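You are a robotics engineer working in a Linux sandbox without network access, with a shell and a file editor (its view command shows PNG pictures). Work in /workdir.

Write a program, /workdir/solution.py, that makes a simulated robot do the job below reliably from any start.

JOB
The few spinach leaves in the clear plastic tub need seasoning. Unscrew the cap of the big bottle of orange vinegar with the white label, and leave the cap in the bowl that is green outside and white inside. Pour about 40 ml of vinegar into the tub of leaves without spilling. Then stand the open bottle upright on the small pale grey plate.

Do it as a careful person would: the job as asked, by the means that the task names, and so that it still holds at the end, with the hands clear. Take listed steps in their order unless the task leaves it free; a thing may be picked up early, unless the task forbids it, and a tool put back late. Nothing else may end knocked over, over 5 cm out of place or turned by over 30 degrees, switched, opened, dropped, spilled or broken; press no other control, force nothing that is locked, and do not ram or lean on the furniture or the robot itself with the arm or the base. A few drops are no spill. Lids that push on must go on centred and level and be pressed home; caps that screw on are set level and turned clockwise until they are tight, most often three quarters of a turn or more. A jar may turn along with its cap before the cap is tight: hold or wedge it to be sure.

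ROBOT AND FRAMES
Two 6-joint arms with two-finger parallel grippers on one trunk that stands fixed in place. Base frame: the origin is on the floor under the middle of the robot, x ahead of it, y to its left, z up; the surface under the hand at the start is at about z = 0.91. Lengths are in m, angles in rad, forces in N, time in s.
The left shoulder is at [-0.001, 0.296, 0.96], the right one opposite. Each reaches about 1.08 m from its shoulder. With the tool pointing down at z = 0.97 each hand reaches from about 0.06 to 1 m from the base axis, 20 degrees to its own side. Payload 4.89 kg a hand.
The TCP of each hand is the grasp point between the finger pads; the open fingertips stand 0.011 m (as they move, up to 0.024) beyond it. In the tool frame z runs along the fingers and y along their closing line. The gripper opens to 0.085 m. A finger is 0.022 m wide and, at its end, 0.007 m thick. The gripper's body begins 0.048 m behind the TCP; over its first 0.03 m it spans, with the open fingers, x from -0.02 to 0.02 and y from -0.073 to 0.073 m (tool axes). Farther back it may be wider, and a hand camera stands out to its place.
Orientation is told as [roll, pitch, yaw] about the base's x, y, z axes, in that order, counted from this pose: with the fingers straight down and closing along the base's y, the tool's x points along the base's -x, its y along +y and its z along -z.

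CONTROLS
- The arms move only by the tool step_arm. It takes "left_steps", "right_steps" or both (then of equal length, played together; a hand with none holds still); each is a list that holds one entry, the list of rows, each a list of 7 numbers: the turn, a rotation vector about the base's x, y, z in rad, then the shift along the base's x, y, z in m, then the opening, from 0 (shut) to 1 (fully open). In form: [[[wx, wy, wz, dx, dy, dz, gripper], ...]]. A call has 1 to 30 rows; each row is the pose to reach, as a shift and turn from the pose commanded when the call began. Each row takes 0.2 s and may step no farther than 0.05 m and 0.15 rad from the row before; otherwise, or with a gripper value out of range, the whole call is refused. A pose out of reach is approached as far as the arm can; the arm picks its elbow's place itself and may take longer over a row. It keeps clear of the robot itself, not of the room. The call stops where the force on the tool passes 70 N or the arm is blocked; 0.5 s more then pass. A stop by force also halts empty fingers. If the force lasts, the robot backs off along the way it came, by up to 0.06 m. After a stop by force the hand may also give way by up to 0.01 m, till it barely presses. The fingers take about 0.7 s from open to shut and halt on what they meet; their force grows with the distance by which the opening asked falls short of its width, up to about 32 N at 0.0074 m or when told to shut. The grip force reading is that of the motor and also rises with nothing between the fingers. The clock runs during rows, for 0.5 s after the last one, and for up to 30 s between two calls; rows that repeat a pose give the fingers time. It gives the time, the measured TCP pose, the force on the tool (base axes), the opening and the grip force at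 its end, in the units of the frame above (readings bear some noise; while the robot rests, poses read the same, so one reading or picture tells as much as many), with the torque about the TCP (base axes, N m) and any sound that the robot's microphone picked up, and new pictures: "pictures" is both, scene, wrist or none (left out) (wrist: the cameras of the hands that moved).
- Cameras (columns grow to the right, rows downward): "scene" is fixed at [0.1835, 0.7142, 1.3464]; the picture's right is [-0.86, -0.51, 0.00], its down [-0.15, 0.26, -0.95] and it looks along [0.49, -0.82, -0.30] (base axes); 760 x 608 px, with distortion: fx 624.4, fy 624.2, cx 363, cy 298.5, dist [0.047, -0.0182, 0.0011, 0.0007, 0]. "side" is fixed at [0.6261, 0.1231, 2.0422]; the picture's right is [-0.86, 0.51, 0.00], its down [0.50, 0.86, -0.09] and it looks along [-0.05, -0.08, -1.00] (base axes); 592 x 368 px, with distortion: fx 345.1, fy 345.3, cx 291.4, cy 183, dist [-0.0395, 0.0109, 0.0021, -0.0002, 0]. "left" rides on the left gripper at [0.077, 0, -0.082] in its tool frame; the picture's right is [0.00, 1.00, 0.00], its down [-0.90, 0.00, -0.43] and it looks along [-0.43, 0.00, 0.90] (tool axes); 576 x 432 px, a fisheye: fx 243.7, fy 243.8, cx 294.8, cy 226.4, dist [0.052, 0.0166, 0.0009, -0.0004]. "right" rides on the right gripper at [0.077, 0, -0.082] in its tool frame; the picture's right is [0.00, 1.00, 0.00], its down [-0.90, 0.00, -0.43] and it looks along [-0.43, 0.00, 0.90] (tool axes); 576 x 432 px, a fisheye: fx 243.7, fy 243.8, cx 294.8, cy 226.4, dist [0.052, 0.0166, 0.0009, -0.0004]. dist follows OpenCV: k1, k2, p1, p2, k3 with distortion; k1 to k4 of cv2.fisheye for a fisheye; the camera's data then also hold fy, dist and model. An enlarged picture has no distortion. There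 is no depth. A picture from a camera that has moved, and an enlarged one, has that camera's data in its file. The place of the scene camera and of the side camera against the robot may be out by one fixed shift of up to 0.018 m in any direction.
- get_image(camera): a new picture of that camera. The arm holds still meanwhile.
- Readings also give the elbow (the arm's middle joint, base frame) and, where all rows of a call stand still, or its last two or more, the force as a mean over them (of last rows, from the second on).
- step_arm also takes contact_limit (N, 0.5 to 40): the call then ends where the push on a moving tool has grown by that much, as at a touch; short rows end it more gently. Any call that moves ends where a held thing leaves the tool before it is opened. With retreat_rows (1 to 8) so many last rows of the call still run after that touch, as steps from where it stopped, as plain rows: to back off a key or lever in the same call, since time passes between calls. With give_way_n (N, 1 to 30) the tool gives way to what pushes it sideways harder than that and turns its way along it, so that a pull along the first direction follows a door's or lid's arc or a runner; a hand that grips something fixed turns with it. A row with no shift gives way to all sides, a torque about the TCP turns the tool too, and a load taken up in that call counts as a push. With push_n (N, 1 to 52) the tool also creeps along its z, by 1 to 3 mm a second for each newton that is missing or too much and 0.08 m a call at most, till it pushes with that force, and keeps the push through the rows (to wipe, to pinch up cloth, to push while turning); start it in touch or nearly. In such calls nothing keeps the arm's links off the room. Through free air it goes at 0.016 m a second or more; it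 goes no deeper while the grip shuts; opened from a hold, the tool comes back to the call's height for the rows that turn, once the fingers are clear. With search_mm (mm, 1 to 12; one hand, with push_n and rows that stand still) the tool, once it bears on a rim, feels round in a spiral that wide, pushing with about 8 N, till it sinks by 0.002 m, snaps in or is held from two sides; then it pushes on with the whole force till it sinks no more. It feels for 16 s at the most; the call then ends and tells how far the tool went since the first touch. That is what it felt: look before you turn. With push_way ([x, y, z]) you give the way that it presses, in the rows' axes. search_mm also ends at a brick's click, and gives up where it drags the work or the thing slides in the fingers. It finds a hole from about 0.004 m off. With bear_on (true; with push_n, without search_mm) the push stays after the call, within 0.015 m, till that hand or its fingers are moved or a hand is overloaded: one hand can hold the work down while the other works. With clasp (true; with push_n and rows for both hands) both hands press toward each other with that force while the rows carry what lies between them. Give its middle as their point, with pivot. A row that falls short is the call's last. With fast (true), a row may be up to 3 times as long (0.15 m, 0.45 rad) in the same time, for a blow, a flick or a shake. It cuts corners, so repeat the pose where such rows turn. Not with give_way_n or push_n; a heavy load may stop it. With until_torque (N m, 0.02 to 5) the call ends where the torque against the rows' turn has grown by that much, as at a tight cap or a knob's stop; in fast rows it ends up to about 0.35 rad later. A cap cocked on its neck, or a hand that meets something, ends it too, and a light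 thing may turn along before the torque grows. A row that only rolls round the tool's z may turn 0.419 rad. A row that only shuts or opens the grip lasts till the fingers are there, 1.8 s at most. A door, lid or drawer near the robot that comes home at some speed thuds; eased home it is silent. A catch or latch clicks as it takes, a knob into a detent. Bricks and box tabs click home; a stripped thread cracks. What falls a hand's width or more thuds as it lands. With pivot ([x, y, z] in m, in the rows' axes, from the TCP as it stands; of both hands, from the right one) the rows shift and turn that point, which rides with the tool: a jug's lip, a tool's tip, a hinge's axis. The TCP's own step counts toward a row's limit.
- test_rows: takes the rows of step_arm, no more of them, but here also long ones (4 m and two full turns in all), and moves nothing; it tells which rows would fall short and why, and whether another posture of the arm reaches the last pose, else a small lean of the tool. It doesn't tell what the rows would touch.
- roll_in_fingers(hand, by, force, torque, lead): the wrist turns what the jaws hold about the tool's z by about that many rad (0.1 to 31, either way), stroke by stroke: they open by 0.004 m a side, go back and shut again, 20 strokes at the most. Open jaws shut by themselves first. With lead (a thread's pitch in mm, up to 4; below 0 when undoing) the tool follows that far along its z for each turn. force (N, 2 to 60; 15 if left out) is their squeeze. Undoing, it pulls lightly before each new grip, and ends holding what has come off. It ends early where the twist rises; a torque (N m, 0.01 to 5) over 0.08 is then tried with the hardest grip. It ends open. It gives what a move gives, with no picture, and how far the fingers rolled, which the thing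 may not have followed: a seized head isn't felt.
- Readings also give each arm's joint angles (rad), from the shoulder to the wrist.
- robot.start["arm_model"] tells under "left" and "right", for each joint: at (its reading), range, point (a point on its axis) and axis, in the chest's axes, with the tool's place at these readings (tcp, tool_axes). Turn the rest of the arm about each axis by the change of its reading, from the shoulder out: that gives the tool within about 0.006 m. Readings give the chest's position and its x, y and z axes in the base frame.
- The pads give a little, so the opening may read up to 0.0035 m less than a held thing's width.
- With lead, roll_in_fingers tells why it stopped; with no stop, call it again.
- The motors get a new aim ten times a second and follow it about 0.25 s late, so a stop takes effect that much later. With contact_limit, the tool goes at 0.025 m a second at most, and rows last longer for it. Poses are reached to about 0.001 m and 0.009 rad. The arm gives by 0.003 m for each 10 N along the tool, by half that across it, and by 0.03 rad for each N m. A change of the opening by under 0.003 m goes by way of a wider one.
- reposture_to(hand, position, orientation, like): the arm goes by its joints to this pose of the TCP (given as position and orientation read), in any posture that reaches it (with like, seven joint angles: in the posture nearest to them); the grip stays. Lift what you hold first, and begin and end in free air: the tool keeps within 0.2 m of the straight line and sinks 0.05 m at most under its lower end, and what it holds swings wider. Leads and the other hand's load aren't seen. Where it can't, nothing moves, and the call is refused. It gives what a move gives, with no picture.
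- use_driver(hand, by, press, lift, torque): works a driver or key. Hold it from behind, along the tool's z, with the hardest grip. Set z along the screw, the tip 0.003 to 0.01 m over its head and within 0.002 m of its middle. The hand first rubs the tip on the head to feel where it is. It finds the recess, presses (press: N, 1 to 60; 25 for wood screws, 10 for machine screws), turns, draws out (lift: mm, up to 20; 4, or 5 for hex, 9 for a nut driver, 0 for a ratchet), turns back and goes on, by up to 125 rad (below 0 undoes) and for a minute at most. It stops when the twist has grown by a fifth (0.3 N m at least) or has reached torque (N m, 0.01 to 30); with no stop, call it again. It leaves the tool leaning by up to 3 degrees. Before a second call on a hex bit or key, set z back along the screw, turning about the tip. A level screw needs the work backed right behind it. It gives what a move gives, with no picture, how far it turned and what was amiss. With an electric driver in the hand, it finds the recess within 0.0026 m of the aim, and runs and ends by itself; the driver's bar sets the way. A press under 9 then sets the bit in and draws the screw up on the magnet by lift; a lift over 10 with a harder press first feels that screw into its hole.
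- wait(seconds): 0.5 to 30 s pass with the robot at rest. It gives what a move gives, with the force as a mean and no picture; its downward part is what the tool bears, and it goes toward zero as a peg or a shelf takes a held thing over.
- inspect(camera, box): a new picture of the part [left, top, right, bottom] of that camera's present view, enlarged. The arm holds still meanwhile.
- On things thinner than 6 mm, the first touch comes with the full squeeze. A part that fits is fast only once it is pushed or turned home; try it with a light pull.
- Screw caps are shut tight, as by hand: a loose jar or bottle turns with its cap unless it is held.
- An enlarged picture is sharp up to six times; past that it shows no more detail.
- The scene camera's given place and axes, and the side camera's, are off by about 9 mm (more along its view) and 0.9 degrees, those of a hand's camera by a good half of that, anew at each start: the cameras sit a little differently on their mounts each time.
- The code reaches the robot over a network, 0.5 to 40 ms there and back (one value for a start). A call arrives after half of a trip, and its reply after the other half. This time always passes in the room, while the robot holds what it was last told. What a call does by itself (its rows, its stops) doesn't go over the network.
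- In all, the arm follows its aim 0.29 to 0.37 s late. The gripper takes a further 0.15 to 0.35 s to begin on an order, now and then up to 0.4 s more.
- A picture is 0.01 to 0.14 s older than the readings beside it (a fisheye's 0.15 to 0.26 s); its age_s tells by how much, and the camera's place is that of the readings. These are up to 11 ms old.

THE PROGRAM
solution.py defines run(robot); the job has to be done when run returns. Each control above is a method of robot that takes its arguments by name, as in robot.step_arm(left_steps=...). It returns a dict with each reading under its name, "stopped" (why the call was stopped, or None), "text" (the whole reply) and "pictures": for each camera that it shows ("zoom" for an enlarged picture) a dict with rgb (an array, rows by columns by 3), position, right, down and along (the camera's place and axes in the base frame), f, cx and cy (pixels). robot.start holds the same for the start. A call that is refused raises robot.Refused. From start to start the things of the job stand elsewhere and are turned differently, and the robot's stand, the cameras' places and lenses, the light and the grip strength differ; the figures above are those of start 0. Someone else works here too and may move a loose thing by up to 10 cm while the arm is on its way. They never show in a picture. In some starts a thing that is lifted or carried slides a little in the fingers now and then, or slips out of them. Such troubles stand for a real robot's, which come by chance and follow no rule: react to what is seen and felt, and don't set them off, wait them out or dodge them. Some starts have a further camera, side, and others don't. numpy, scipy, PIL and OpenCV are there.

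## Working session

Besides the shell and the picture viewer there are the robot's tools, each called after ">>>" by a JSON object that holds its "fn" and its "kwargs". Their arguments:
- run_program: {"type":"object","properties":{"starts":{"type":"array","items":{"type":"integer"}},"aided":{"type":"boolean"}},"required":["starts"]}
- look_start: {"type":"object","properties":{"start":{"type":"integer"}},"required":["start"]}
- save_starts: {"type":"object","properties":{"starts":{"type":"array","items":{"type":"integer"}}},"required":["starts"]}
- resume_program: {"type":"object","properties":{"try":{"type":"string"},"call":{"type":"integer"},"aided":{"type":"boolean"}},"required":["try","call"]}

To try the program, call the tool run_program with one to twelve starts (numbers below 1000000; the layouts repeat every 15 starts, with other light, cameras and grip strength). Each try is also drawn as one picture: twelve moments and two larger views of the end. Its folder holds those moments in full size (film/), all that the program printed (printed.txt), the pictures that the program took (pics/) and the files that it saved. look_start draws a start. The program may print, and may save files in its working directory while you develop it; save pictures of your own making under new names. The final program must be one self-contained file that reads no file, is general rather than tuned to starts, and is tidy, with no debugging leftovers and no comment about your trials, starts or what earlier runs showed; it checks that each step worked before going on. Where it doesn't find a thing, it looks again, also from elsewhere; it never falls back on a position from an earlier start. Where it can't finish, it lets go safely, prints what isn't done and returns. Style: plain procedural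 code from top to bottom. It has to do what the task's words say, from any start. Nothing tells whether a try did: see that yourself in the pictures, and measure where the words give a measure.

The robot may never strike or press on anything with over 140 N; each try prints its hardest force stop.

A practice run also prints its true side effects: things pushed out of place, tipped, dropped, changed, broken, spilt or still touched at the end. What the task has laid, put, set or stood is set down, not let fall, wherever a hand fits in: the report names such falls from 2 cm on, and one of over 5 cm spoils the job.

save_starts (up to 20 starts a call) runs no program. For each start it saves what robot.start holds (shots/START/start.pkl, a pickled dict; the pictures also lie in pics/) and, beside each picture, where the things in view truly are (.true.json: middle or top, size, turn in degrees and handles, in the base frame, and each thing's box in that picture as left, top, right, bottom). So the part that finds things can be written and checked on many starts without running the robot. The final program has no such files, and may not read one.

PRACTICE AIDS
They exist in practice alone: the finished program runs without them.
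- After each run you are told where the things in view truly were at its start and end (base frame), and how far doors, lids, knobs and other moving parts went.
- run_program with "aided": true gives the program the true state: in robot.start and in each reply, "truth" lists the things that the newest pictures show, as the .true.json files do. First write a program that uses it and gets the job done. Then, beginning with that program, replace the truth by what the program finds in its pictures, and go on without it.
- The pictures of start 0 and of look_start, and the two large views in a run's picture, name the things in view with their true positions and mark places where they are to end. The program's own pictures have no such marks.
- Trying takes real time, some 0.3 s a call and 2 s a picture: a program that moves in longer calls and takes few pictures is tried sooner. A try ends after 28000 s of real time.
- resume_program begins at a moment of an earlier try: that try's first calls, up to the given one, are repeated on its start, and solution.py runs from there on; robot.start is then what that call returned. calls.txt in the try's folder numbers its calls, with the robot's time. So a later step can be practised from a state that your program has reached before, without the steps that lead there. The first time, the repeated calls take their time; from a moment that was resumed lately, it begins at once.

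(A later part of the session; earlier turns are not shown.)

View /workdir/dev/m_scene.png

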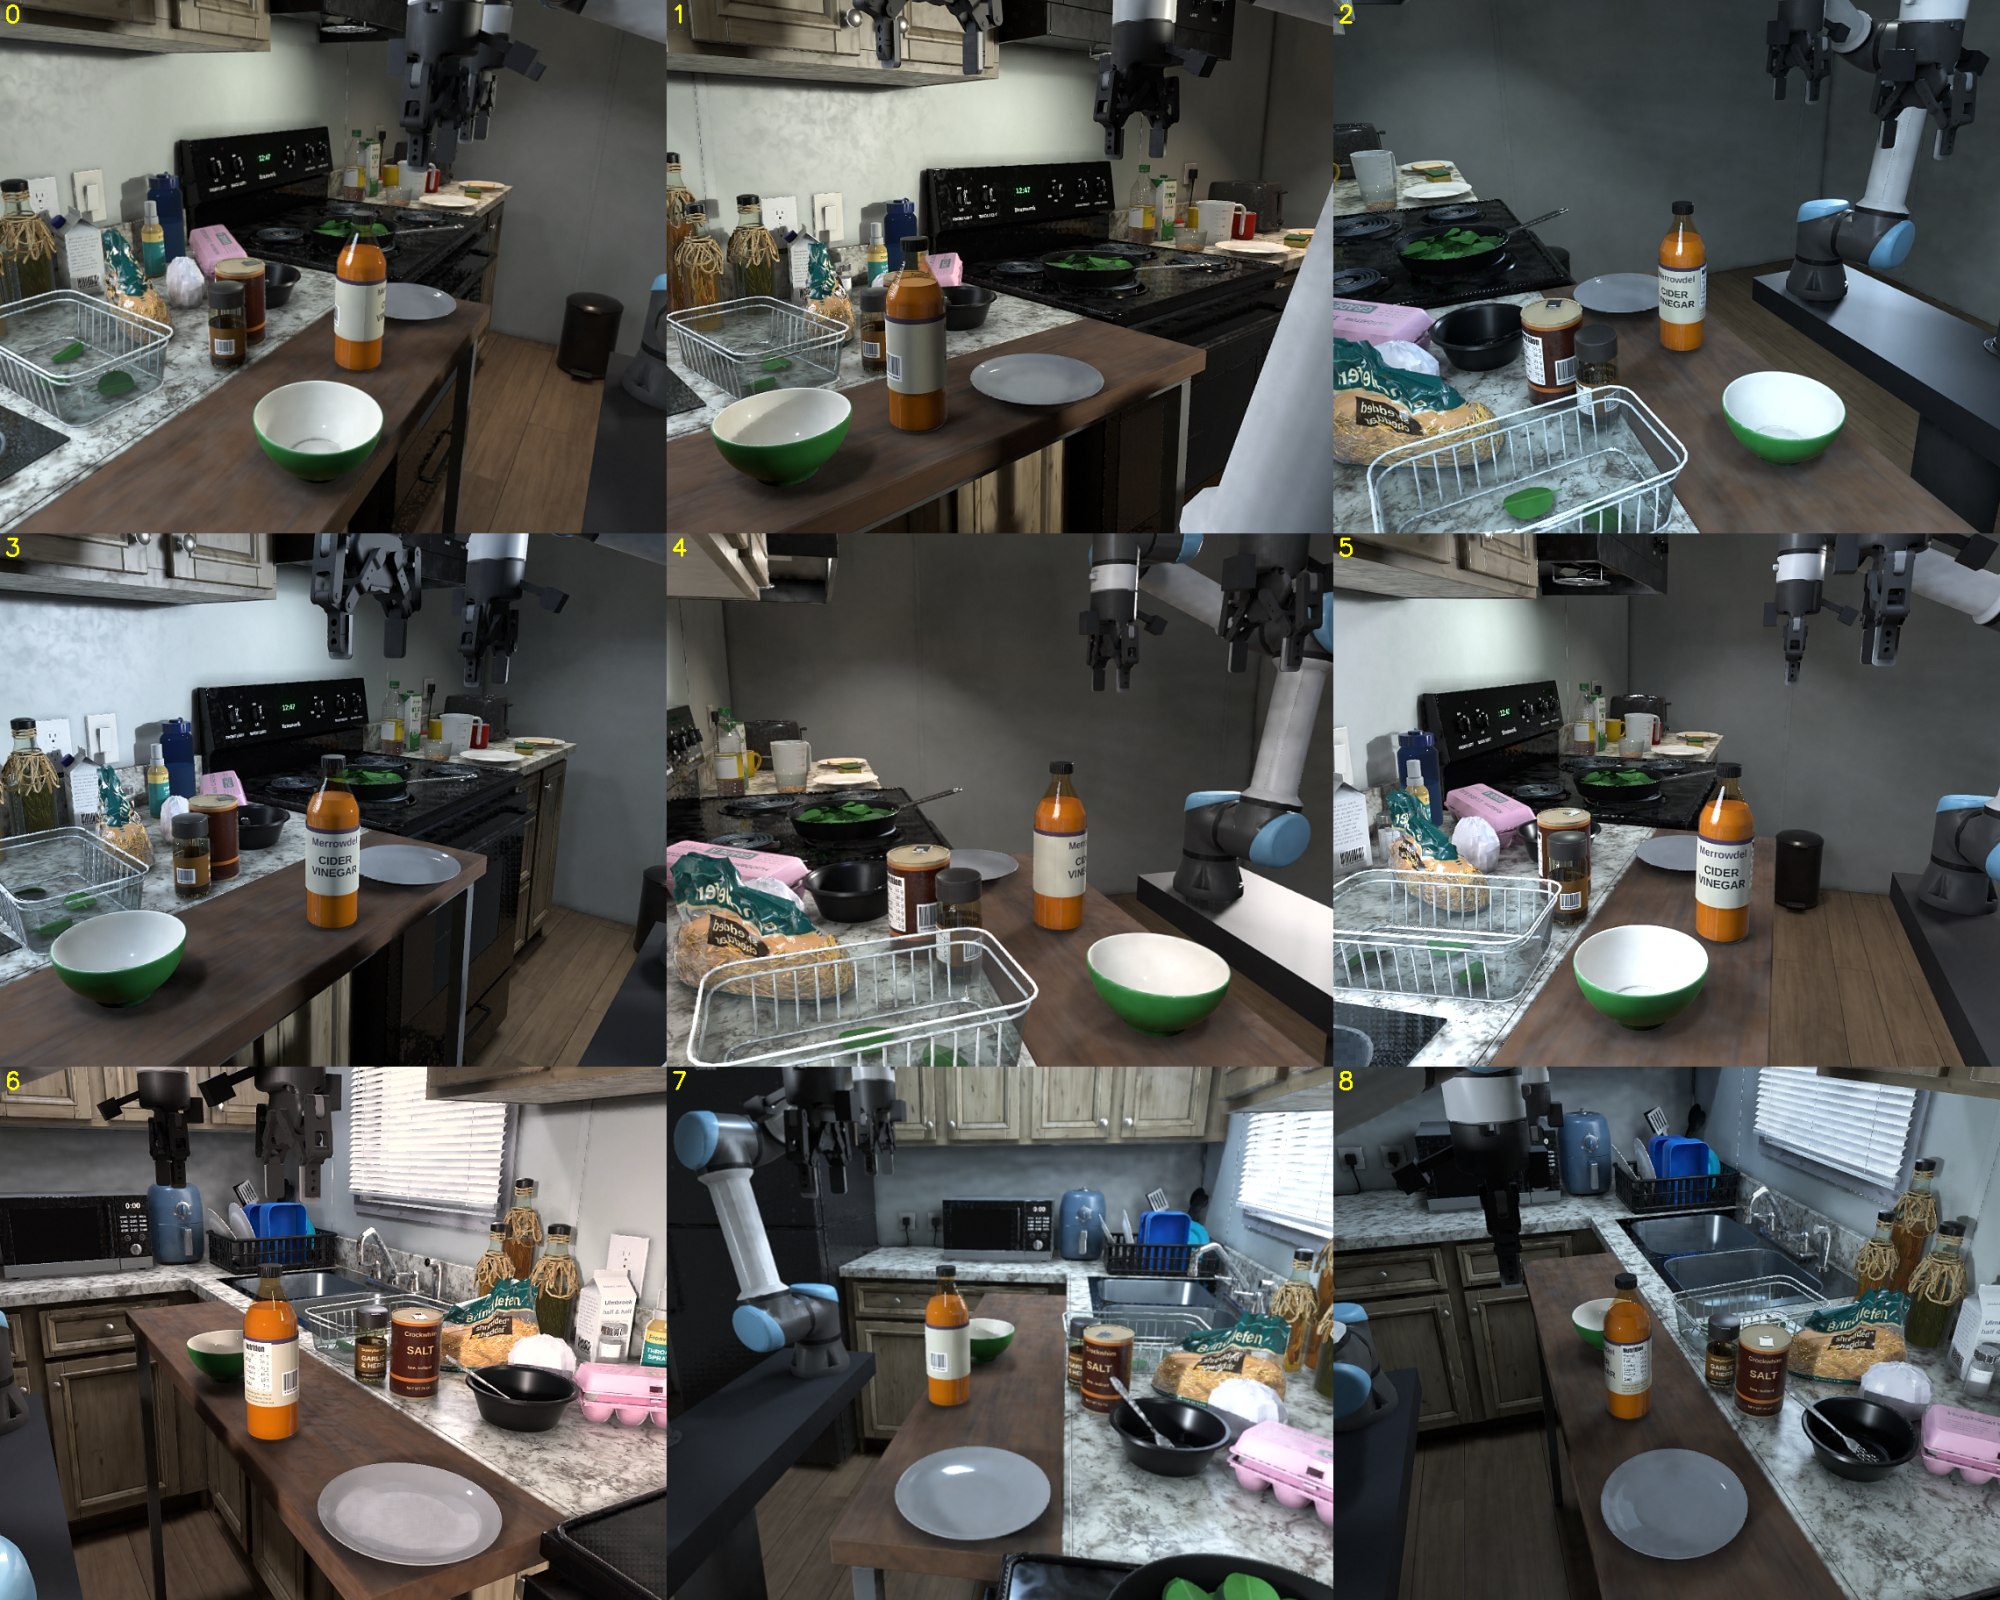

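View /workdir/dev/m_left.png

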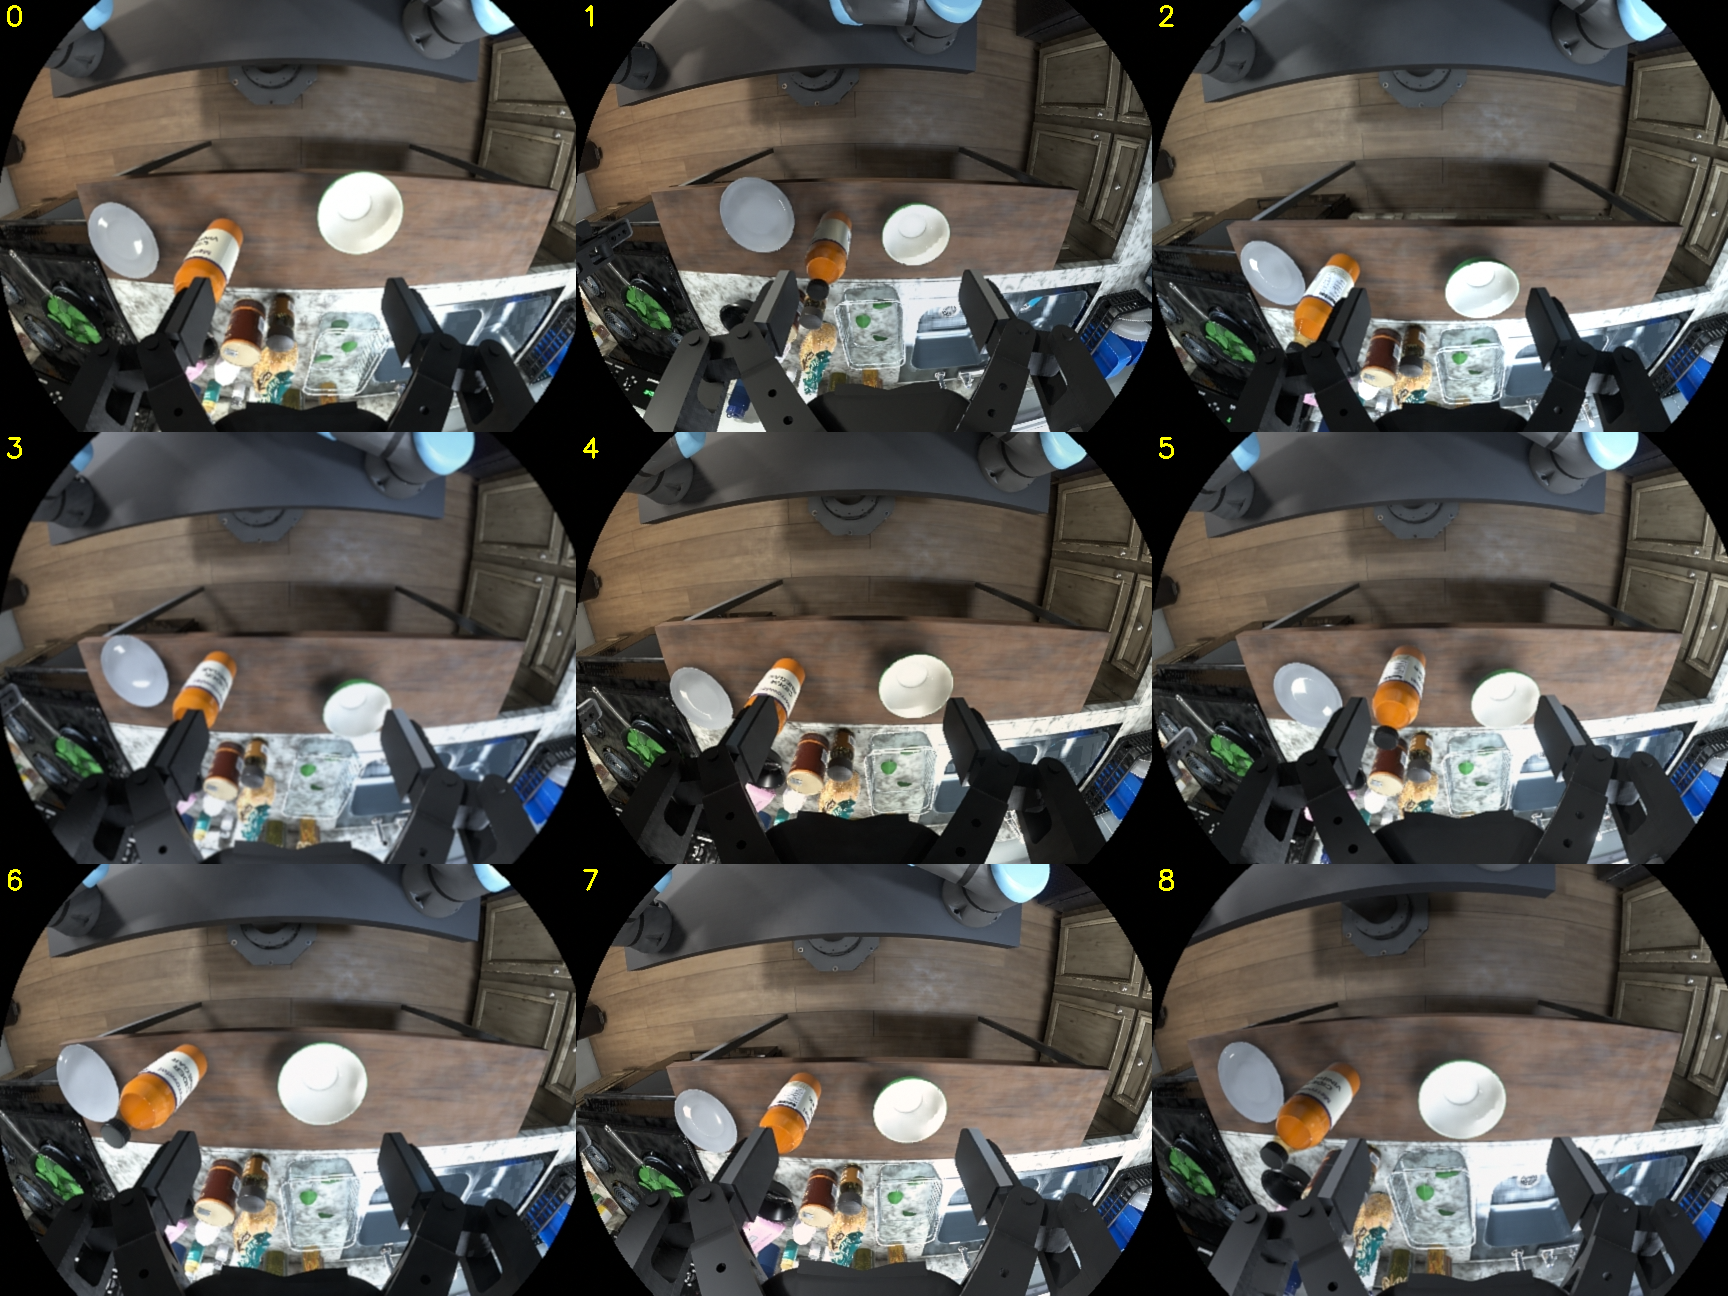

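View /workdir/dev/m_side.png

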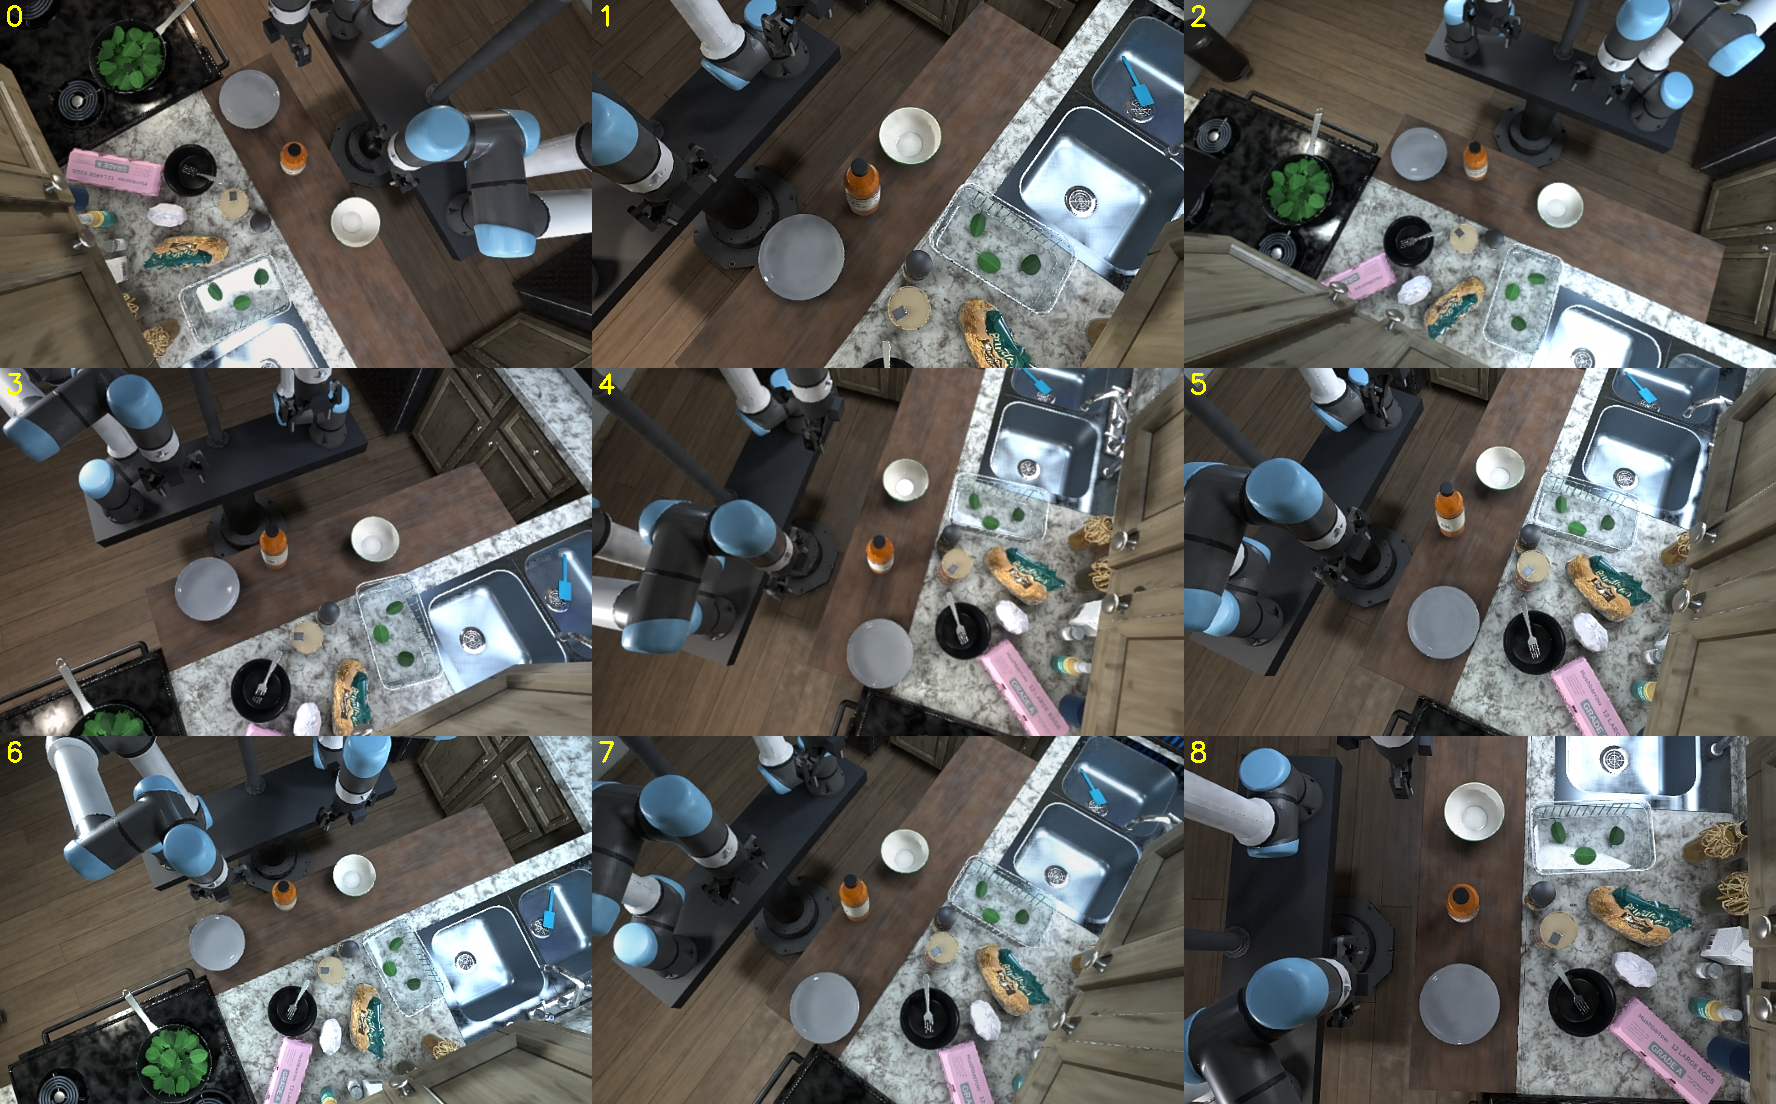

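```bash
cd /workdir
cat > dev/kin.py <<'E'
import pickle, numpy as np
from scipy.spatial.transform import Rotation as Rot
from scipy.optimize import least_squares
S=pickle.load(open('/workdir/shots/0/start.pkl','rb'))
AM=S['arm_model']
def fk(h,q):
    m=AM[h]; R=np.eye(3); t=np.zeros(3); pts=[]
    for i in range(7):
        p=np.array(m['point'][i]); pts.append(R@p+t+[0,0,.96])
        a=np.array(m['axis'][i])
        if not a.any(): continue
        Ri=Rot.from_rotvec(a/np.linalg.norm(a)*(q[i]-m['at'][i])).as_matrix()
        t=t+R@(p-Ri@p); R=R@Ri
    return R@np.array(m['tcp'])+t+[0,0,.96], R@np.array(m['tool_axes']).T, pts
def ik(h,p,R,q0):
    idx=[0,1,3,4,5,6]
    def f(x):
        q=np.zeros(7); q[idx]=x
        pp,RR,_=fk(h,q)
        return np.r_[pp-p,0.3*Rot.from_matrix(RR@R.T).as_rotvec()]
    r=least_squares(f,np.array(q0)[idx])
    q=np.zeros(7); q[idx]=r.x
    return q,np.linalg.norm(r.fun)
def side(psi,pitch=0):
    z=np.array([np.cos(psi)*np.cos(pitch),np.sin(psi)*np.cos(pitch),-np.sin(pitch)])
    y=np.cross(z,[0,0,1.]); y/=np.linalg.norm(y)
    return np.c_[np.cross(y,z),y,z]
if __name__=='__main__':
    np.set_printoptions(precision=3,suppress=True,linewidth=150)
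    for B in [(.52,0),(.45,-.085),(.545,.2),(.64,.02),(.54,-.134),(.49,-.367),(.644,-.347),(.516,0.)]:
      for psi in [0,20,45]:
        for back in [0,.12]:
          R=side(np.radians(psi)); p=np.r_[B,1.03]-back*R[:,2]
          q,e=ik('right',p,R,[.3,.1,0,2.2,2.4,-1.57,0])
          print(B,psi,back,q,round(e,4),fk('right',q)[2][4])
E
python3 dev/kin.py
```

```text
(0.52, 0) 0 0 [ 0.805  0.33   0.     1.874  0.633 -2.376  0.   ] 0.0 [ 0.37  -0.088  1.13 ]
(0.52, 0) 0 0.12 [ 1.026  2.113  0.     4.288  4.829 -2.596  0.   ] 0.0 [ 0.267 -0.066  1.13 ]
(0.52, 0) 20 0 [ 0.634  0.196  0.     2.057  0.681 -1.855  0.   ] 0.0 [ 0.368 -0.185  1.13 ]
(0.52, 0) 20 0.12 [ 0.754  2.099  0.     3.986  4.515 -1.975  0.   ] 0.0 [ 0.267 -0.216  1.13 ]
(0.52, 0) 45 0 [ 0.352  0.133  0.     2.134  0.696 -1.137  0.   ] 0.0 [ 0.393 -0.29   1.13 ]
(0.52, 0) 45 0.12 [ 0.14  -0.187  0.     2.442  0.684 -0.925  0.   ] 0.0 [ 0.282 -0.382  1.13 ]
(0.45, -0.085) 0 0 [ 0.78   2.119  0.     4.109  4.656 -2.351  0.   ] 0.0 [ 0.297 -0.175  1.13 ]
(0.45, -0.085) 0 0.12 [ 1.077  0.025  0.     2.254  0.708 -2.648  0.   ] 0.0 [ 0.2   -0.145  1.13 ]
(0.45, -0.085) 20 0 [ 0.535 -0.071  0.     2.347  0.705 -1.757  0.   ] 0.0 [ 0.287 -0.277  1.13 ]
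(0.45, -0.085) 20 0.12 [ 0.673 -0.355  0.     2.549  0.622 -1.895  0.   ] 0.0 [ 0.189 -0.308  1.13 ]
(0.45, -0.085) 45 0 [ 0.13  -0.15   0.     2.413  0.693 -0.916  0.   ] 0.0 [ 0.295 -0.382  1.13 ]
(0.45, -0.085) 45 0.12 [-1.571 -1.606  0.     2.686 -0.491  0.786  0.   ] 0.0 [ 0.067 -0.341  1.13 ]
(0.545, 0.2) 0 0 [ 0.995  0.743  0.     1.202  0.374 -2.565  0.   ] 0.0 [0.41  0.131 1.13 ]
(0.545, 0.2) 0 0.12 [ 1.161  0.664  0.     1.34   0.433 -2.732  0.   ] 0.0 [0.3   0.149 1.13 ]
(0.545, 0.2) 20 0 [ 0.897  0.585  0.     1.476  0.49  -2.119  0.   ] 0.0 [0.417 0.038 1.13 ]
(0.545, 0.2) 20 0.12 [ 1.025  0.42   0.     1.74   0.59  -2.246  0.   ] 0.0 [0.313 0.01  1.13 ]
(0.545, 0.2) 45 0 [ 0.713  0.484  0.     1.641  0.554 -1.499  0.   ] 0.0 [ 0.457 -0.067  1.13 ]
(0.545, 0.2) 45 0.12 [ 0.692  0.24   0.     1.999  0.668 -1.478  0.   ] 0.0 [ 0.37  -0.154  1.13 ]
(0.64, 0.02) 0 0 [ 0.672  0.499  0.     1.617  0.545 -2.243  0.   ] 0.0 [ 0.477 -0.079  1.13 ]
(0.64, 0.02) 0 0.12 [ 0.834  0.367  0.     1.82   0.617 -2.405  0.   ] 0.0 [ 0.372 -0.065  1.13 ]
(0.64, 0.02) 20 0 [ 0.522  0.39   0.     1.787  0.606 -1.743  0.   ] 0.0 [ 0.476 -0.173  1.13 ]
(0.64, 0.02) 20 0.12 [ 0.577  0.168  0.     2.092  0.689 -1.799  0.   ] 0.0 [ 0.369 -0.21   1.13 ]
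(0.64, 0.02) 45 0 [ 0.304  0.364  0.     1.825  0.618 -1.09   0.   ] 0.0 [ 0.507 -0.272  1.13 ]
(0.64, 0.02) 45 0.12 [ 0.149  0.113  0.     2.158  0.699 -0.934  0.   ] 0.0 [ 0.403 -0.362  1.13 ]
(0.54, -0.134) 0 0 [ 0.508  0.111  0.     2.159  0.7   -2.079  0.   ] 0.0 [ 0.36  -0.245  1.13 ]
(0.54, -0.134) 0 0.12 [ 0.731 -0.045  0.     2.323  0.707 -2.302  0.   ] 0.0 [ 0.263 -0.229  1.13 ]
(0.54, -0.134) 20 0 [ 0.251 -0.006  0.     2.285  0.708 -1.473  0.   ] 0.0 [ 0.344 -0.34   1.13 ]
(0.54, -0.134) 20 0.12 [ 0.183 -0.368  0.     2.555  0.616 -1.405  0.   ] 0.0 [ 0.223 -0.383  1.13 ]
(0.54, -0.134) 45 0 [-0.063  0.008  0.     2.271  0.708 -0.723  0.   ] 0.0 [ 0.361 -0.432  1.13 ]
(0.54, -0.134) 45 0.12 [-0.501 -0.317  0.     2.527  0.639 -0.284 -0.   ] 0.0 [ 0.223 -0.501  1.13 ]
(0.49, -0.367) 0 0 [-0.481 -0.459  0.     2.598  0.569 -1.089  0.   ] 0.0 [ 0.189 -0.48   1.13 ]
(0.49, -0.367) 0 0.12 [-0.771 -1.174  0.     2.73  -0.014 -0.873  0.   ] 0.0417 [ 0.065 -0.415  1.13 ]
(0.49, -0.367) 20 0 [-2.574 -1.889  0.     2.577 -0.883  1.352  0.   ] 0.0 [ 0.194 -0.343  1.13 ]
(0.49, -0.367) 20 0.12 [-2.27  -1.174  0.     2.73  -0.014  1.08   0.   ] 0.0161 [ 0.065 -0.424  1.13 ]
(0.49, -0.367) 45 0 [-0.918 -0.116  0.     2.385  0.699  0.133  0.   ] 0.0 [ 0.218 -0.615  1.13 ]
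(0.49, -0.367) 45 0.12 [-1.387 -0.169  0.     2.428  0.688  0.602  0.   ] 0.0 [ 0.109 -0.646  1.13 ]
(0.644, -0.347) 0 0 [-0.183  0.058  0.     2.219  0.706 -1.388  0.   ] 0.0 [ 0.379 -0.472  1.13 ]
(0.644, -0.347) 0 0.12 [-0.293 -0.287  0.     2.509  0.651 -1.278  0.   ] 0.0 [ 0.245 -0.469  1.13 ]
(0.644, -0.347) 20 0 [-0.413  0.075  0.     2.2    0.704 -0.809  0.   ] 0.0 [ 0.366 -0.546  1.13 ]
(0.644, -0.347) 20 0.12 [-0.774 -0.23   0.     2.472  0.671 -0.448  0.   ] 0.0 [ 0.215 -0.562  1.13 ]
(0.644, -0.347) 45 0 [-0.555  0.228  0.     2.015  0.672 -0.231 -0.   ] 0.0 [ 0.406 -0.626  1.13 ]
(0.644, -0.347) 45 0.12 [-0.874  0.12   0.     2.15   0.698  0.088  0.   ] 0.0 [ 0.291 -0.685  1.13 ]
(0.516, 0.0) 0 0 [ 0.811  0.327  0.     1.879  0.635 -2.382  0.   ] 0.0 [ 0.366 -0.088  1.13 ]
(0.516, 0.0) 0 0.12 [-1.474 -0.241  0.     4.285  2.473 -0.097 -0.   ] 0.0 [ 0.028 -0.012  1.13 ]
(0.516, 0.0) 20 0 [ 0.64   0.191  0.     2.063  0.683 -1.862  0.   ] 0.0 [ 0.364 -0.185  1.13 ]
(0.516, 0.0) 20 0.12 [ 0.763  2.098  0.     3.982  4.51  -1.985  0.   ] 0.0 [ 0.264 -0.216  1.13 ]
(0.516, 0.0) 45 0 [ 0.356  0.126  0.     2.142  0.697 -1.141  0.   ] 0.0 [ 0.389 -0.29   1.13 ]
(0.516, 0.0) 45 0.12 [ 0.142 -0.197  0.     2.449  0.681 -0.928  0.   ] 0.0 [ 0.278 -0.382  1.13 ]
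```

```bash
cd /workdir; cat > dev/lib.py <<'E'
import pickle
import numpy as np
import cv2
from scipy.spatial.transform import Rotation as Rot

R0 = np.diag([-1.0, 1.0, -1.0])
CMD = {}
GRIP = {'left': 1.0, 'right': 1.0}
N = [0]

def pose_of(r, h):
    return np.array(r[h + '_position'], float), Rot.from_euler('xyz', r[h + '_orientation']).as_matrix() @ R0

def rpy(R):
    return [float(v) for v in Rot.from_matrix(R @ R0).as_euler('xyz')]

def Rz(a):
    return Rot.from_rotvec([0, 0, a]).as_matrix()

def side(psi, pitch=0.0):
    z = np.array([np.cos(psi) * np.cos(pitch), np.sin(psi) * np.cos(pitch), -np.sin(pitch)])
    y = np.cross(z, [0, 0, 1.0]); y /= np.linalg.norm(y)
    return np.c_[np.cross(y, z), y, z]

def init(robot):
    for h in ('left', 'right'):
        CMD[h] = pose_of(robot.start, h)

def move(robot, h, p=None, R=None, g=None, v=0.04, w=0.13, hold=0, pictures='none', **kw):
    p0, Ra = CMD[h]
    p = p0 if p is None else np.array(p, float)
    R = Ra if R is None else R
    if g is not None: GRIP[h] = g
    rv = Rot.from_matrix(R @ Ra.T).as_rotvec()
    n = max(1, int(np.ceil(max(np.linalg.norm(p - p0) / v, np.linalg.norm(rv) / w))))
    poses = [(p0 + (p - p0) * k / n, Rot.from_rotvec(rv * k / n).as_matrix() @ Ra) for k in range(1, n + 1)] + [(p, R)] * hold
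    for i in range(0, len(poses), 30):
        pc, Rc = CMD[h]
        rows = [[float(x) for x in (*Rot.from_matrix(b @ Rc.T).as_rotvec(), *(a - pc), GRIP[h])] for a, b in poses[i:i + 30]]
        r = robot.step_arm(**{h + '_steps': [rows]}, pictures=pictures if i + 30 >= len(poses) else 'none', **kw)
        CMD[h] = poses[i:i + 30][-1]
        if r['stopped']:
            print('STOPPED', r['stopped']); CMD[h] = pose_of(r, h); break
    return r

def keep(r, name):
    N[0] += 1
    pickle.dump(r, open(f'{N[0]:03d}_{name}.pkl', 'wb'))
    return r

def brief(r, h, tag=''):
    print(tag, 't', r['clock'], r[h + '_position'], r[h + '_orientation'], 'F', r[h + '_ft_force'], 'T', r[h + '_ft_torque'], 'w', r[h + '_width'], r[h + '_grip_force'], 'q', r[h + '_joint angles'])

def truth(r, name):
    return [t for t in r['truth'] if t['name'] == name][0]
E
cat > dev/e1.py <<'E'
def run(robot):
    init(robot)
    s = robot.start
    print(s['truth'])
    b = truth(s, 'cider vinegar bottle'); B = np.array(b['centre'])
    keep(robot.inspect(camera='scene', box=[340, 230, 480, 430]), 'zoom')
    r = keep(robot.inspect(camera='scene', box=[360, 230, 470, 320]), 'zoom')
    print(r['text'])
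    for sec in (0.5, 2, 2, 2, 10, 10, 30, 30):
        r = robot.wait(seconds=sec); print(sec, r['right_ft_force'], r['right_ft_torque'], r['left_ft_force'], r['left_ft_torque'])
    print(r['text']); print(list(r))
    psi = np.radians(25); R = side(psi)
    G = np.r_[B[:2], 1.03]
    move(robot, 'left', [0.37, 0.3, 1.3])
    pre = G - 0.12 * R[:, 2]
    r = robot.reposture_to(hand='right', position=[float(x) for x in pre + [0, 0, 0.15]], orientation=rpy(R), like=[0.5, 0.0, 0, 2.2, 0.68, -1.6, 0])
    print(r['text']); CMD['right'] = pose_of(r, 'right')
    r = keep(move(robot, 'right', pre, R, pictures='both'), 'pre'); brief(r, 'right', 'pre')
    r = keep(move(robot, 'right', G, R, v=0.02, pictures='both'), 'at'); brief(r, 'right', 'at')
    r = keep(move(robot, 'right', g=0.0, hold=2, pictures='both'), 'shut'); brief(r, 'right', 'shut'); print(r['text'])
    r = keep(move(robot, 'left', np.r_[B[:2], 1.25], Rz(0) @ R0, pictures='both'), 'above'); brief(r, 'left')
    r = keep(move(robot, 'left', np.r_[B[:2], 1.165], g=0.6, v=0.015, pictures='both'), 'cap'); brief(r, 'left')
    r = keep(move(robot, 'left', g=0.0, hold=2, pictures='both'), 'capshut'); brief(r, 'left')
    keep(robot.inspect(camera='scene', box=[360, 200, 470, 320]), 'zoom')
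    r = robot.roll_in_fingers(hand='left', by=-12, force=30, torque=2.0, lead=-3)
    print(r['text'])
    keep(robot.inspect(camera='scene', box=[360, 200, 470, 320]), 'zoom')
    keep(robot.get_image(camera='left'), 'left')
E
cat dev/lib.py dev/e1.py > solution.py
```

```text
(no output)
```

>>> {"fn": "run_program", "kwargs": {"starts": [0], "aided": true}}

```text
start 0: the program ran to its end; ended at 133 s after 22 calls; force stops 0; side effects: vinegar bottle is still touched; vinegar bottle/cap is still touched; picture: runs/002_start0/film.png
truly, at the start (base frame, m): cider vinegar bottle middle [0.517, -0.026, 1.033], turned 37.0 degrees; cereal bowl middle [0.446, 0.228, 0.944], turned -176.0 degrees; clear salad tub middle [0.868, 0.244, 0.952], turned 174.0 degrees; side plate middle [0.534, -0.283, 0.92], turned 170.0 degrees; lid middle [0.517, -0.026, 1.152], turned 37.0 degrees; seasoning jar flip lid middle [0.693, 0.087, 1.04], turned to -0.0 degrees (shut 0.0, open 150.0); salt canister spout middle [0.722, -0.014, 1.047], turned to -0.0 degrees (shut 0.0, open 60.0); seasoning jar middle [0.693, 0.088, 0.973], turned -20.0 degrees
truly, at the end (base frame, m): cider vinegar bottle middle [0.517, -0.025, 1.033], turned 37.0 degrees; cereal bowl middle [0.446, 0.228, 0.944], turned -176.0 degrees; clear salad tub middle [0.868, 0.244, 0.952], turned 174.0 degrees; side plate middle [0.534, -0.283, 0.92], turned 170.0 degrees; lid middle [0.516, -0.026, 1.16], turned -24.0 degrees; salt canister spout middle [0.722, -0.014, 1.047], turned to -0.0 degrees (shut 0.0, open 60.0); seasoning jar flip lid middle [0.693, 0.087, 1.04], turned to -0.0 degrees (shut 0.0, open 150.0); seasoning jar middle [0.693, 0.088, 0.973], turned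 -20.0 degrees; salt canister middle [0.73, 0.005, 0.979], turned -24.0 degrees; table fork middle [0.782, -0.132, 0.956], turned -50.0 degrees; black plastic bowl middle [0.807, -0.162, 0.939], turned -90.0 degrees; spinach leaf middle [0.785, 0.238, 0.919], turned -121.0 degrees; crumpled clear bag middle [0.937, -0.078, 0.951]; bag of shredded cheese middle [0.938, 0.055, 0.964]
truly, parts that move: seasoning jar flip lid turns from 0 (shut) to 150 (open) degrees: -0 at the start, -0 to -0 on the way, -0 at the end; salt canister spout turns from 0 (shut) to 60 (open) degrees: -0 at the start, -0 to -0 on the way, -0 at the end
 -0.148, 0.0, 2.419, 0.703, -1.705, -0.002]
at t 100.4 [0.5165, -0.0254, 1.0283] [2.686, 1.569, -0.019] F [-0.1, -0.2, 0.1] T [0.0, 0.01, 0.02] w 0.0852 0.1 q [0.527, 0.124, 0.0, 2.15, 0.703, -1.662, 0.0]
shut t 102.9 [0.5172, -0.0258, 1.0288] [-2.351, 1.567, 1.224] F [1.0, -1.7, -0.1] T [-0.01, -0.01, -0.03] w 0.077 32.3 q [0.525, 0.126, 0.0, 2.149, 0.707, -1.663, 0.002]
clock: 102.9
left_position: [0.3694, 0.2988, 1.2999]
left_orientation: [0.0, 0.0, 0.0]
left_ft_force: [0.5, -0.4, 0.7]
left_mean force: [0.05, -0.07, 0.02]
left_ft_torque: [0.0, 0.0, -0.01]
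left_width: 0.0853
left_grip_force: 0.0
left_joint angles: [-0.042, -0.344, 0.0, 1.433, 1.089, 1.571, -0.042]
left_elbow: [-0.081, 0.4051, 1.3608]
right_position: [0.5172, -0.0258, 1.0288]
right_orientation: [-2.351, 1.567, 1.224]
right_ft_force: [1.0, -1.7, -0.1]
right_mean force: [0.83, -2.24, 0.17]
right_ft_torque: [-0.01, -0.01, -0.03]
right_width: 0.077
right_grip_force: 32.3
right_joint angles: [0.525, 0.126, 0.0, 2.149, 0.707, -1.663, 0.002]
right_elbow: [0.1026, -0.3876, 1.3818]
right joints allow a turn about the tool's z of: [2.967, -2.967]
chest position: [0.0, -0.0001, 0.96]
chest axes: [[1.0, 0.0, 0.0], [0.0, 1.0, 0.0001], [0.0, -0.0001, 1.0]]
 t 105.6 [0.5185, -0.0256, 1.2492] [0.002, 0.0, 0.0] F [1.3, 0.3, -0.7] T [0.01, 0.04, 0.02] w 0.0853 0.0 q [0.56, 0.382, 0.0, 0.833, 1.211, 1.573, 0.56]
 t 107.5 [0.5172, -0.0257, 1.1657] [0.002, 0.002, 0.0] F [-1.0, -0.1, 0.4] T [0.01, -0.04, 0.01] w 0.0514 0.0 q [0.562, 0.325, 0.0, 1.131, 1.454, 1.571, 0.56]
 t 109.2 [0.5173, -0.0256, 1.1658] [0.002, 0.002, 0.0] F [0.1, 0.8, 0.1] T [0.05, 0.0, 0.04] w 0.0344 31.6 q [0.562, 0.325, 0.0, 1.129, 1.452, 1.573, 0.562]
clock: 133.1
left_position: [0.516, -0.026, 1.1741]
left_orientation: [-0.002, -0.004, 2.092]
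left_ft_force: [-0.3, -0.4, 0.3]
left_ft_torque: [-0.02, -0.03, -0.02]
left_width: 0.0344
left_grip_force: 31.9
left_joint angles: [0.564, 0.325, 0.0, 1.108, 1.431, 1.573, 2.656]
left_elbow: [0.1705, 0.3415, 1.3611]
right_position: [0.5171, -0.0253, 1.0287]
right_orientation: [-2.267, 1.567, 1.309]
right_ft_force: [0.0, -1.0, 0.5]
right_ft_torque: [-0.02, -0.04, 0.09]
right_width: 0.077
right_grip_force: 31.9
right_joint angles: [0.527, 0.126, 0.0, 2.149, 0.705, -1.665, 0.002]
right_elbow: [0.1013, -0.3906, 1.3837]
chest position: [0.0, 0.0, 0.96]
chest axes: [[1.0, 0.0, 0.0], [0.0, 1.0, 0.0], [0.0, 0.0, 1.0]]
fingers rolled: -5.236
strokes: 3
stopped: it has come off its thread and is still held
```

```bash
cd /workdir; ls runs/002_start0 runs/002_start0/pics; head -c 6000 runs/002_start0/printed.txt | cut -c1-400; cat runs/002_start0/calls.txt | cut -c1-150
```

```text
runs/002_start0:
001_zoom.pkl
002_zoom.pkl
003_pre.pkl
004_at.pkl
005_shut.pkl
006_above.pkl
007_cap.pkl
008_capshut.pkl
009_zoom.pkl
010_zoom.pkl
011_left.pkl
calls.txt
film
film.png
pics
printed.txt
solution.py

runs/002_start0/pics:
000_left.json
000_left.png
000_right.json
000_right.png
000_scene.json
000_scene.png
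000_side.json
000_side.png
001_zoom.json
001_zoom.png
002_zoom.json
002_zoom.png
019_right.json
019_right.png
019_scene.json
019_scene.png
020_right.json
020_right.png
020_scene.json
020_scene.png
021_right.json
021_right.png
021_scene.json
021_scene.png
022_left.json
022_left.png
022_scene.json
022_scene.png
023_left.json
023_left.png
023_scene.json
023_scene.png
024_left.json
024_left.png
024_scene.json
024_scene.png
025_zoom.json
025_zoom.png
028_zoom.json
028_zoom.png
029_left.json
029_left.png
[{'name': 'cider vinegar bottle', 'centre': [0.517, -0.026, 1.033], 'size': [0.078, 0.076, 0.246], 'yaw': 37.0, 'tilt': 0, 'foot_top_z': [0.91, 1.156]}, {'name': 'cereal bowl', 'centre': [0.446, 0.228, 0.944], 'size': [0.15, 0.148, 0.068], 'yaw': -176.0, 'tilt': 0, 'foot_top_z': [0.91, 0.978]}, {'name': 'clear salad tub', 'centre': [0.868, 0.244, 0.952], 'size': [0.29, 0.17, 0.085], 'yaw': 174.0, 
6.74 times; it has an f, cx and cy of its own
0.5 [-1.7, 0.5, -0.1] [-0.02, -0.04, 0.01] [-0.5, 0.1, 0.0] [0.0, 0.03, 0.03]
2 [-0.7, 0.1, -0.1] [-0.01, 0.01, -0.02] [0.3, -1.4, -0.1] [0.02, 0.01, 0.04]
2 [-0.4, 0.4, -0.2] [0.02, 0.0, 0.03] [0.3, 0.3, -0.1] [-0.02, 0.01, -0.01]
2 [0.4, 0.4, 0.8] [0.0, 0.03, 0.0] [-0.5, 0.1, -0.2] [-0.01, 0.0, 0.02]
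10 [1.4, 0.9, 0.5] [0.0, -0.03, 0.02] [0.2, 0.5, -0.8] [-0.01, 0.01, -0.02]
10 [0.4, 0.5, 0.2] [-0.01, -0.01, 0.03] [-1.1, 0.4, 0.3] [0.0, 0.02, 0.03]
30 [-0.2, 0.5, -0.5] [-0.04, -0.03, -0.02] [0.9, -0.2, -0.1] [0.05, -0.02, 0.0]
30 [-0.1, -0.5, 0.2] [0.0, 0.0, 0.03] [-0.3, 0.4, 0.0] [-0.01, 0.0, 0.02]
clock: 90.8
left_position: [0.3696, 0.1185, 1.2669]
left_orientation: [0.0, 0.0, 0.0]
left_ft_force: [-0.3, 0.4, 0.0]
left_mean force: [0.0, 0.0, 0.0]
left_ft_torque: [-0.01, 0.0, 0.02]
left_width: 0.0853
left_grip_force: 0.0
left_joint angles: [0.457, -0.141, 0.0, 1.379, 1.237, 1.571, 0.457]
left_elbow: [0.0023, 0.4401, 1.3826]
right_position: [0.4167, -0.226, 1.267]
right_orientation: [0.0, 0.0, 0.0]
right_ft_force: [-0.1, -0.5, 0.2]
right_mean force: [-0.03, -0.03, 0.0]
right_ft_torque: [0.0, 0.0, 0.03]
right_width: 0.0852
right_grip_force: 0.1
right_joint angles: [0.162, -0.202, 0.0, 1.428, 1.225, 1.571, 0.162]
right_elbow: [-0.0238, -0.4269, 1.3768]
chest position: [0.0, 0.0, 0.96]
chest axes: [[1.0, 0.0, 0.0], [0.0, 1.0, 0.0], [0.0, 0.0, 1.0]]
['stopped', 'text', 'clock', 'left_position', 'left_orientation', 'left_ft_force', 'left_mean force', 'left_ft_torque', 'left_width', 'left_grip_force', 'left_joint angles', 'left_elbow', 'right_position', 'right_orientation', 'right_ft_force', 'right_mean force', 'right_ft_torque', 'right_width', 'right_grip_force', 'right_joint angles', 'right_elbow', 'chest position', 'chest axes', 'truth', 'pi
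clock: 97.0
left_position: [0.3693, 0.2989, 1.2999]
left_orientation: [0.0, 0.0, 0.0]
left_ft_force: [0.2, -0.2, -0.4]
left_ft_torque: [0.01, -0.01, 0.03]
left_width: 0.0853
left_grip_force: 0.0
left_joint angles: [-0.042, -0.344, 0.0, 1.433, 1.089, 1.571, -0.042]
left_elbow: [-0.081, 0.4051, 1.3608]
right_position: [0.4081, -0.077, 1.1801]
right_orientation: [2.721, 1.569, 0.016]
right_ft_force: [-1.2, -0.7, 0.3]
right_ft_torque: [0.01, 0.01, -0.01]
right_width: 0.0852
right_grip_force: 0.2
right_joint angles: [0.567, -0.351, 0.0, 2.126, 0.206, -1.702, 0.0]
right_elbow: [-0.0686, -0.4943, 1.3578]
chest position: [0.0, 0.0, 0.96]
chest axes: [[1.0, 0.0, 0.0], [0.0, 1.0, 0.0], [0.0, 0.0, 1.0]]
pre t 98.5 [0.4073, -0.0773, 1.0286] [3.033, 1.567, 0.328] F [-0.3, 0.6, 0.3] T [-0.05, -0.02, -0.02] w 0.0852 0.0 q [0.569, -0.148, 0.0, 2.419, 0.703, -1.705, -0.002]
at t 100.4 [0.5165, -0.0254, 1.0283] [2.686, 1.569, -0.019] F [-0.1, -0.2, 0.1] T [0.0, 0.01, 0.02] w 0.0852 0.1 q [0.527, 0.124, 0.0, 2.15, 0.703, -1.662, 0.0]
shut t 102.9 [0.5172, -0.0258, 1.0288] [-2.351, 1.567, 1.224] F [1.0, -1.7, -0.1] T [-0.01, -0.01, -0.03] w 0.077 32.3 q [0.525, 0.126, 0.0, 2.149, 0.707, -1.663, 0.002]
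clock: 102.9
left_position: [0.3694, 0.2988, 1.2999]
left_orientation: [0.0, 0.0, 0.0]
left_ft_force: [0.5, -0.4, 0.7]
left_mean force: [0.05, -0.07, 0.02]
left_ft_torque: [0.0, 0.0, -0.01]
left_width: 0.0853
left_grip_force: 0.0
left_joint angles: [-0.042, -0.344, 0.0, 1.433, 1.089, 1.571, -0.042]
left_elbow: [-0.081, 0.4051, 1.3608]
right_position: [0.5172, -0.0258, 1.0288]
right_orientation: [-2.351, 1.567, 1.224]
right_ft_force: [1.0, -1.7, -0.1]
right_mean force: [0.83, -2.24, 0.17]
right_ft_torque: [-0.01, -0.01, -0.03]
right_width: 0.077
right_grip_force: 32.3
right_joint angles: [0.525, 0.126, 0.0, 2.149, 0.707, -1.663, 0.002]
right_elbow: [0.1026, -0.3876, 1.3818]
right joints allow a turn about the tool's z of: [2.967, -2.967]
chest position: [0.0, -0.0001, 0.96]
chest axes: [[1.0, 0.0, 0.0], [0.0, 1.0, 0.0001], [0.0, -0.0001, 1.0]]
 t 105.6 [0.5185, -0.0256, 1.2492] [0.002, 0.0, 0.0] F [1.3, 0.3, -0.7] T [0.01, 0.04, 0.02] w 0.0853 0.0 q [0.56, 0.382, 0.0, 0.833, 1.211, 1.573, 0.56]
 t 107.5 [0.5172, -0.0257, 1.1657] [0.002, 0.002, 0.0] F [-1.0, -0.1, 0.4] T [0.01, -0.04, 0.01] w 0.0514 0.0 q [0.562, 0.325, 0.0, 1.131, 1.454, 1.571, 0.56]
 t 109.2 [0.5173, -0.0256, 1.1658] [0.002, 0.002, 0.0] F [0.1, 0.8, 0.1] T [0.05, 0.0, 0.04] w 0.0344 31.6 q [0.562, 0.325, 0.0, 1.129, 1.452, 1.573, 0.562]
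clock: 133.1
left_position: [0.516, -0.026, 1.1741]
left_orientation: [-0.002, -0.004, 2.092]
left_ft_force: [-0.3, -0.4, 0.3]
left_ft_torque:
1 0.1 s inspect
2 0.1 s inspect
3 1.1 s wait
4 3.6 s wait
5 6.2 s wait
6 8.7 s wait
7 19.2 s wait
8 29.7 s wait
9 60.2 s wait
10 90.8 s wait
11 92.5 s step_arm
12 97.0 s reposture_to
13 98.5 s step_arm
14 100.4 s step_arm
15 102.9 s step_arm
16 105.6 s step_arm
17 107.5 s step_arm
18 109.2 s step_arm
19 109.3 s inspect
20 133.1 s roll_in_fingers
21 133.1 s inspect
22 133.2 s get_image
```

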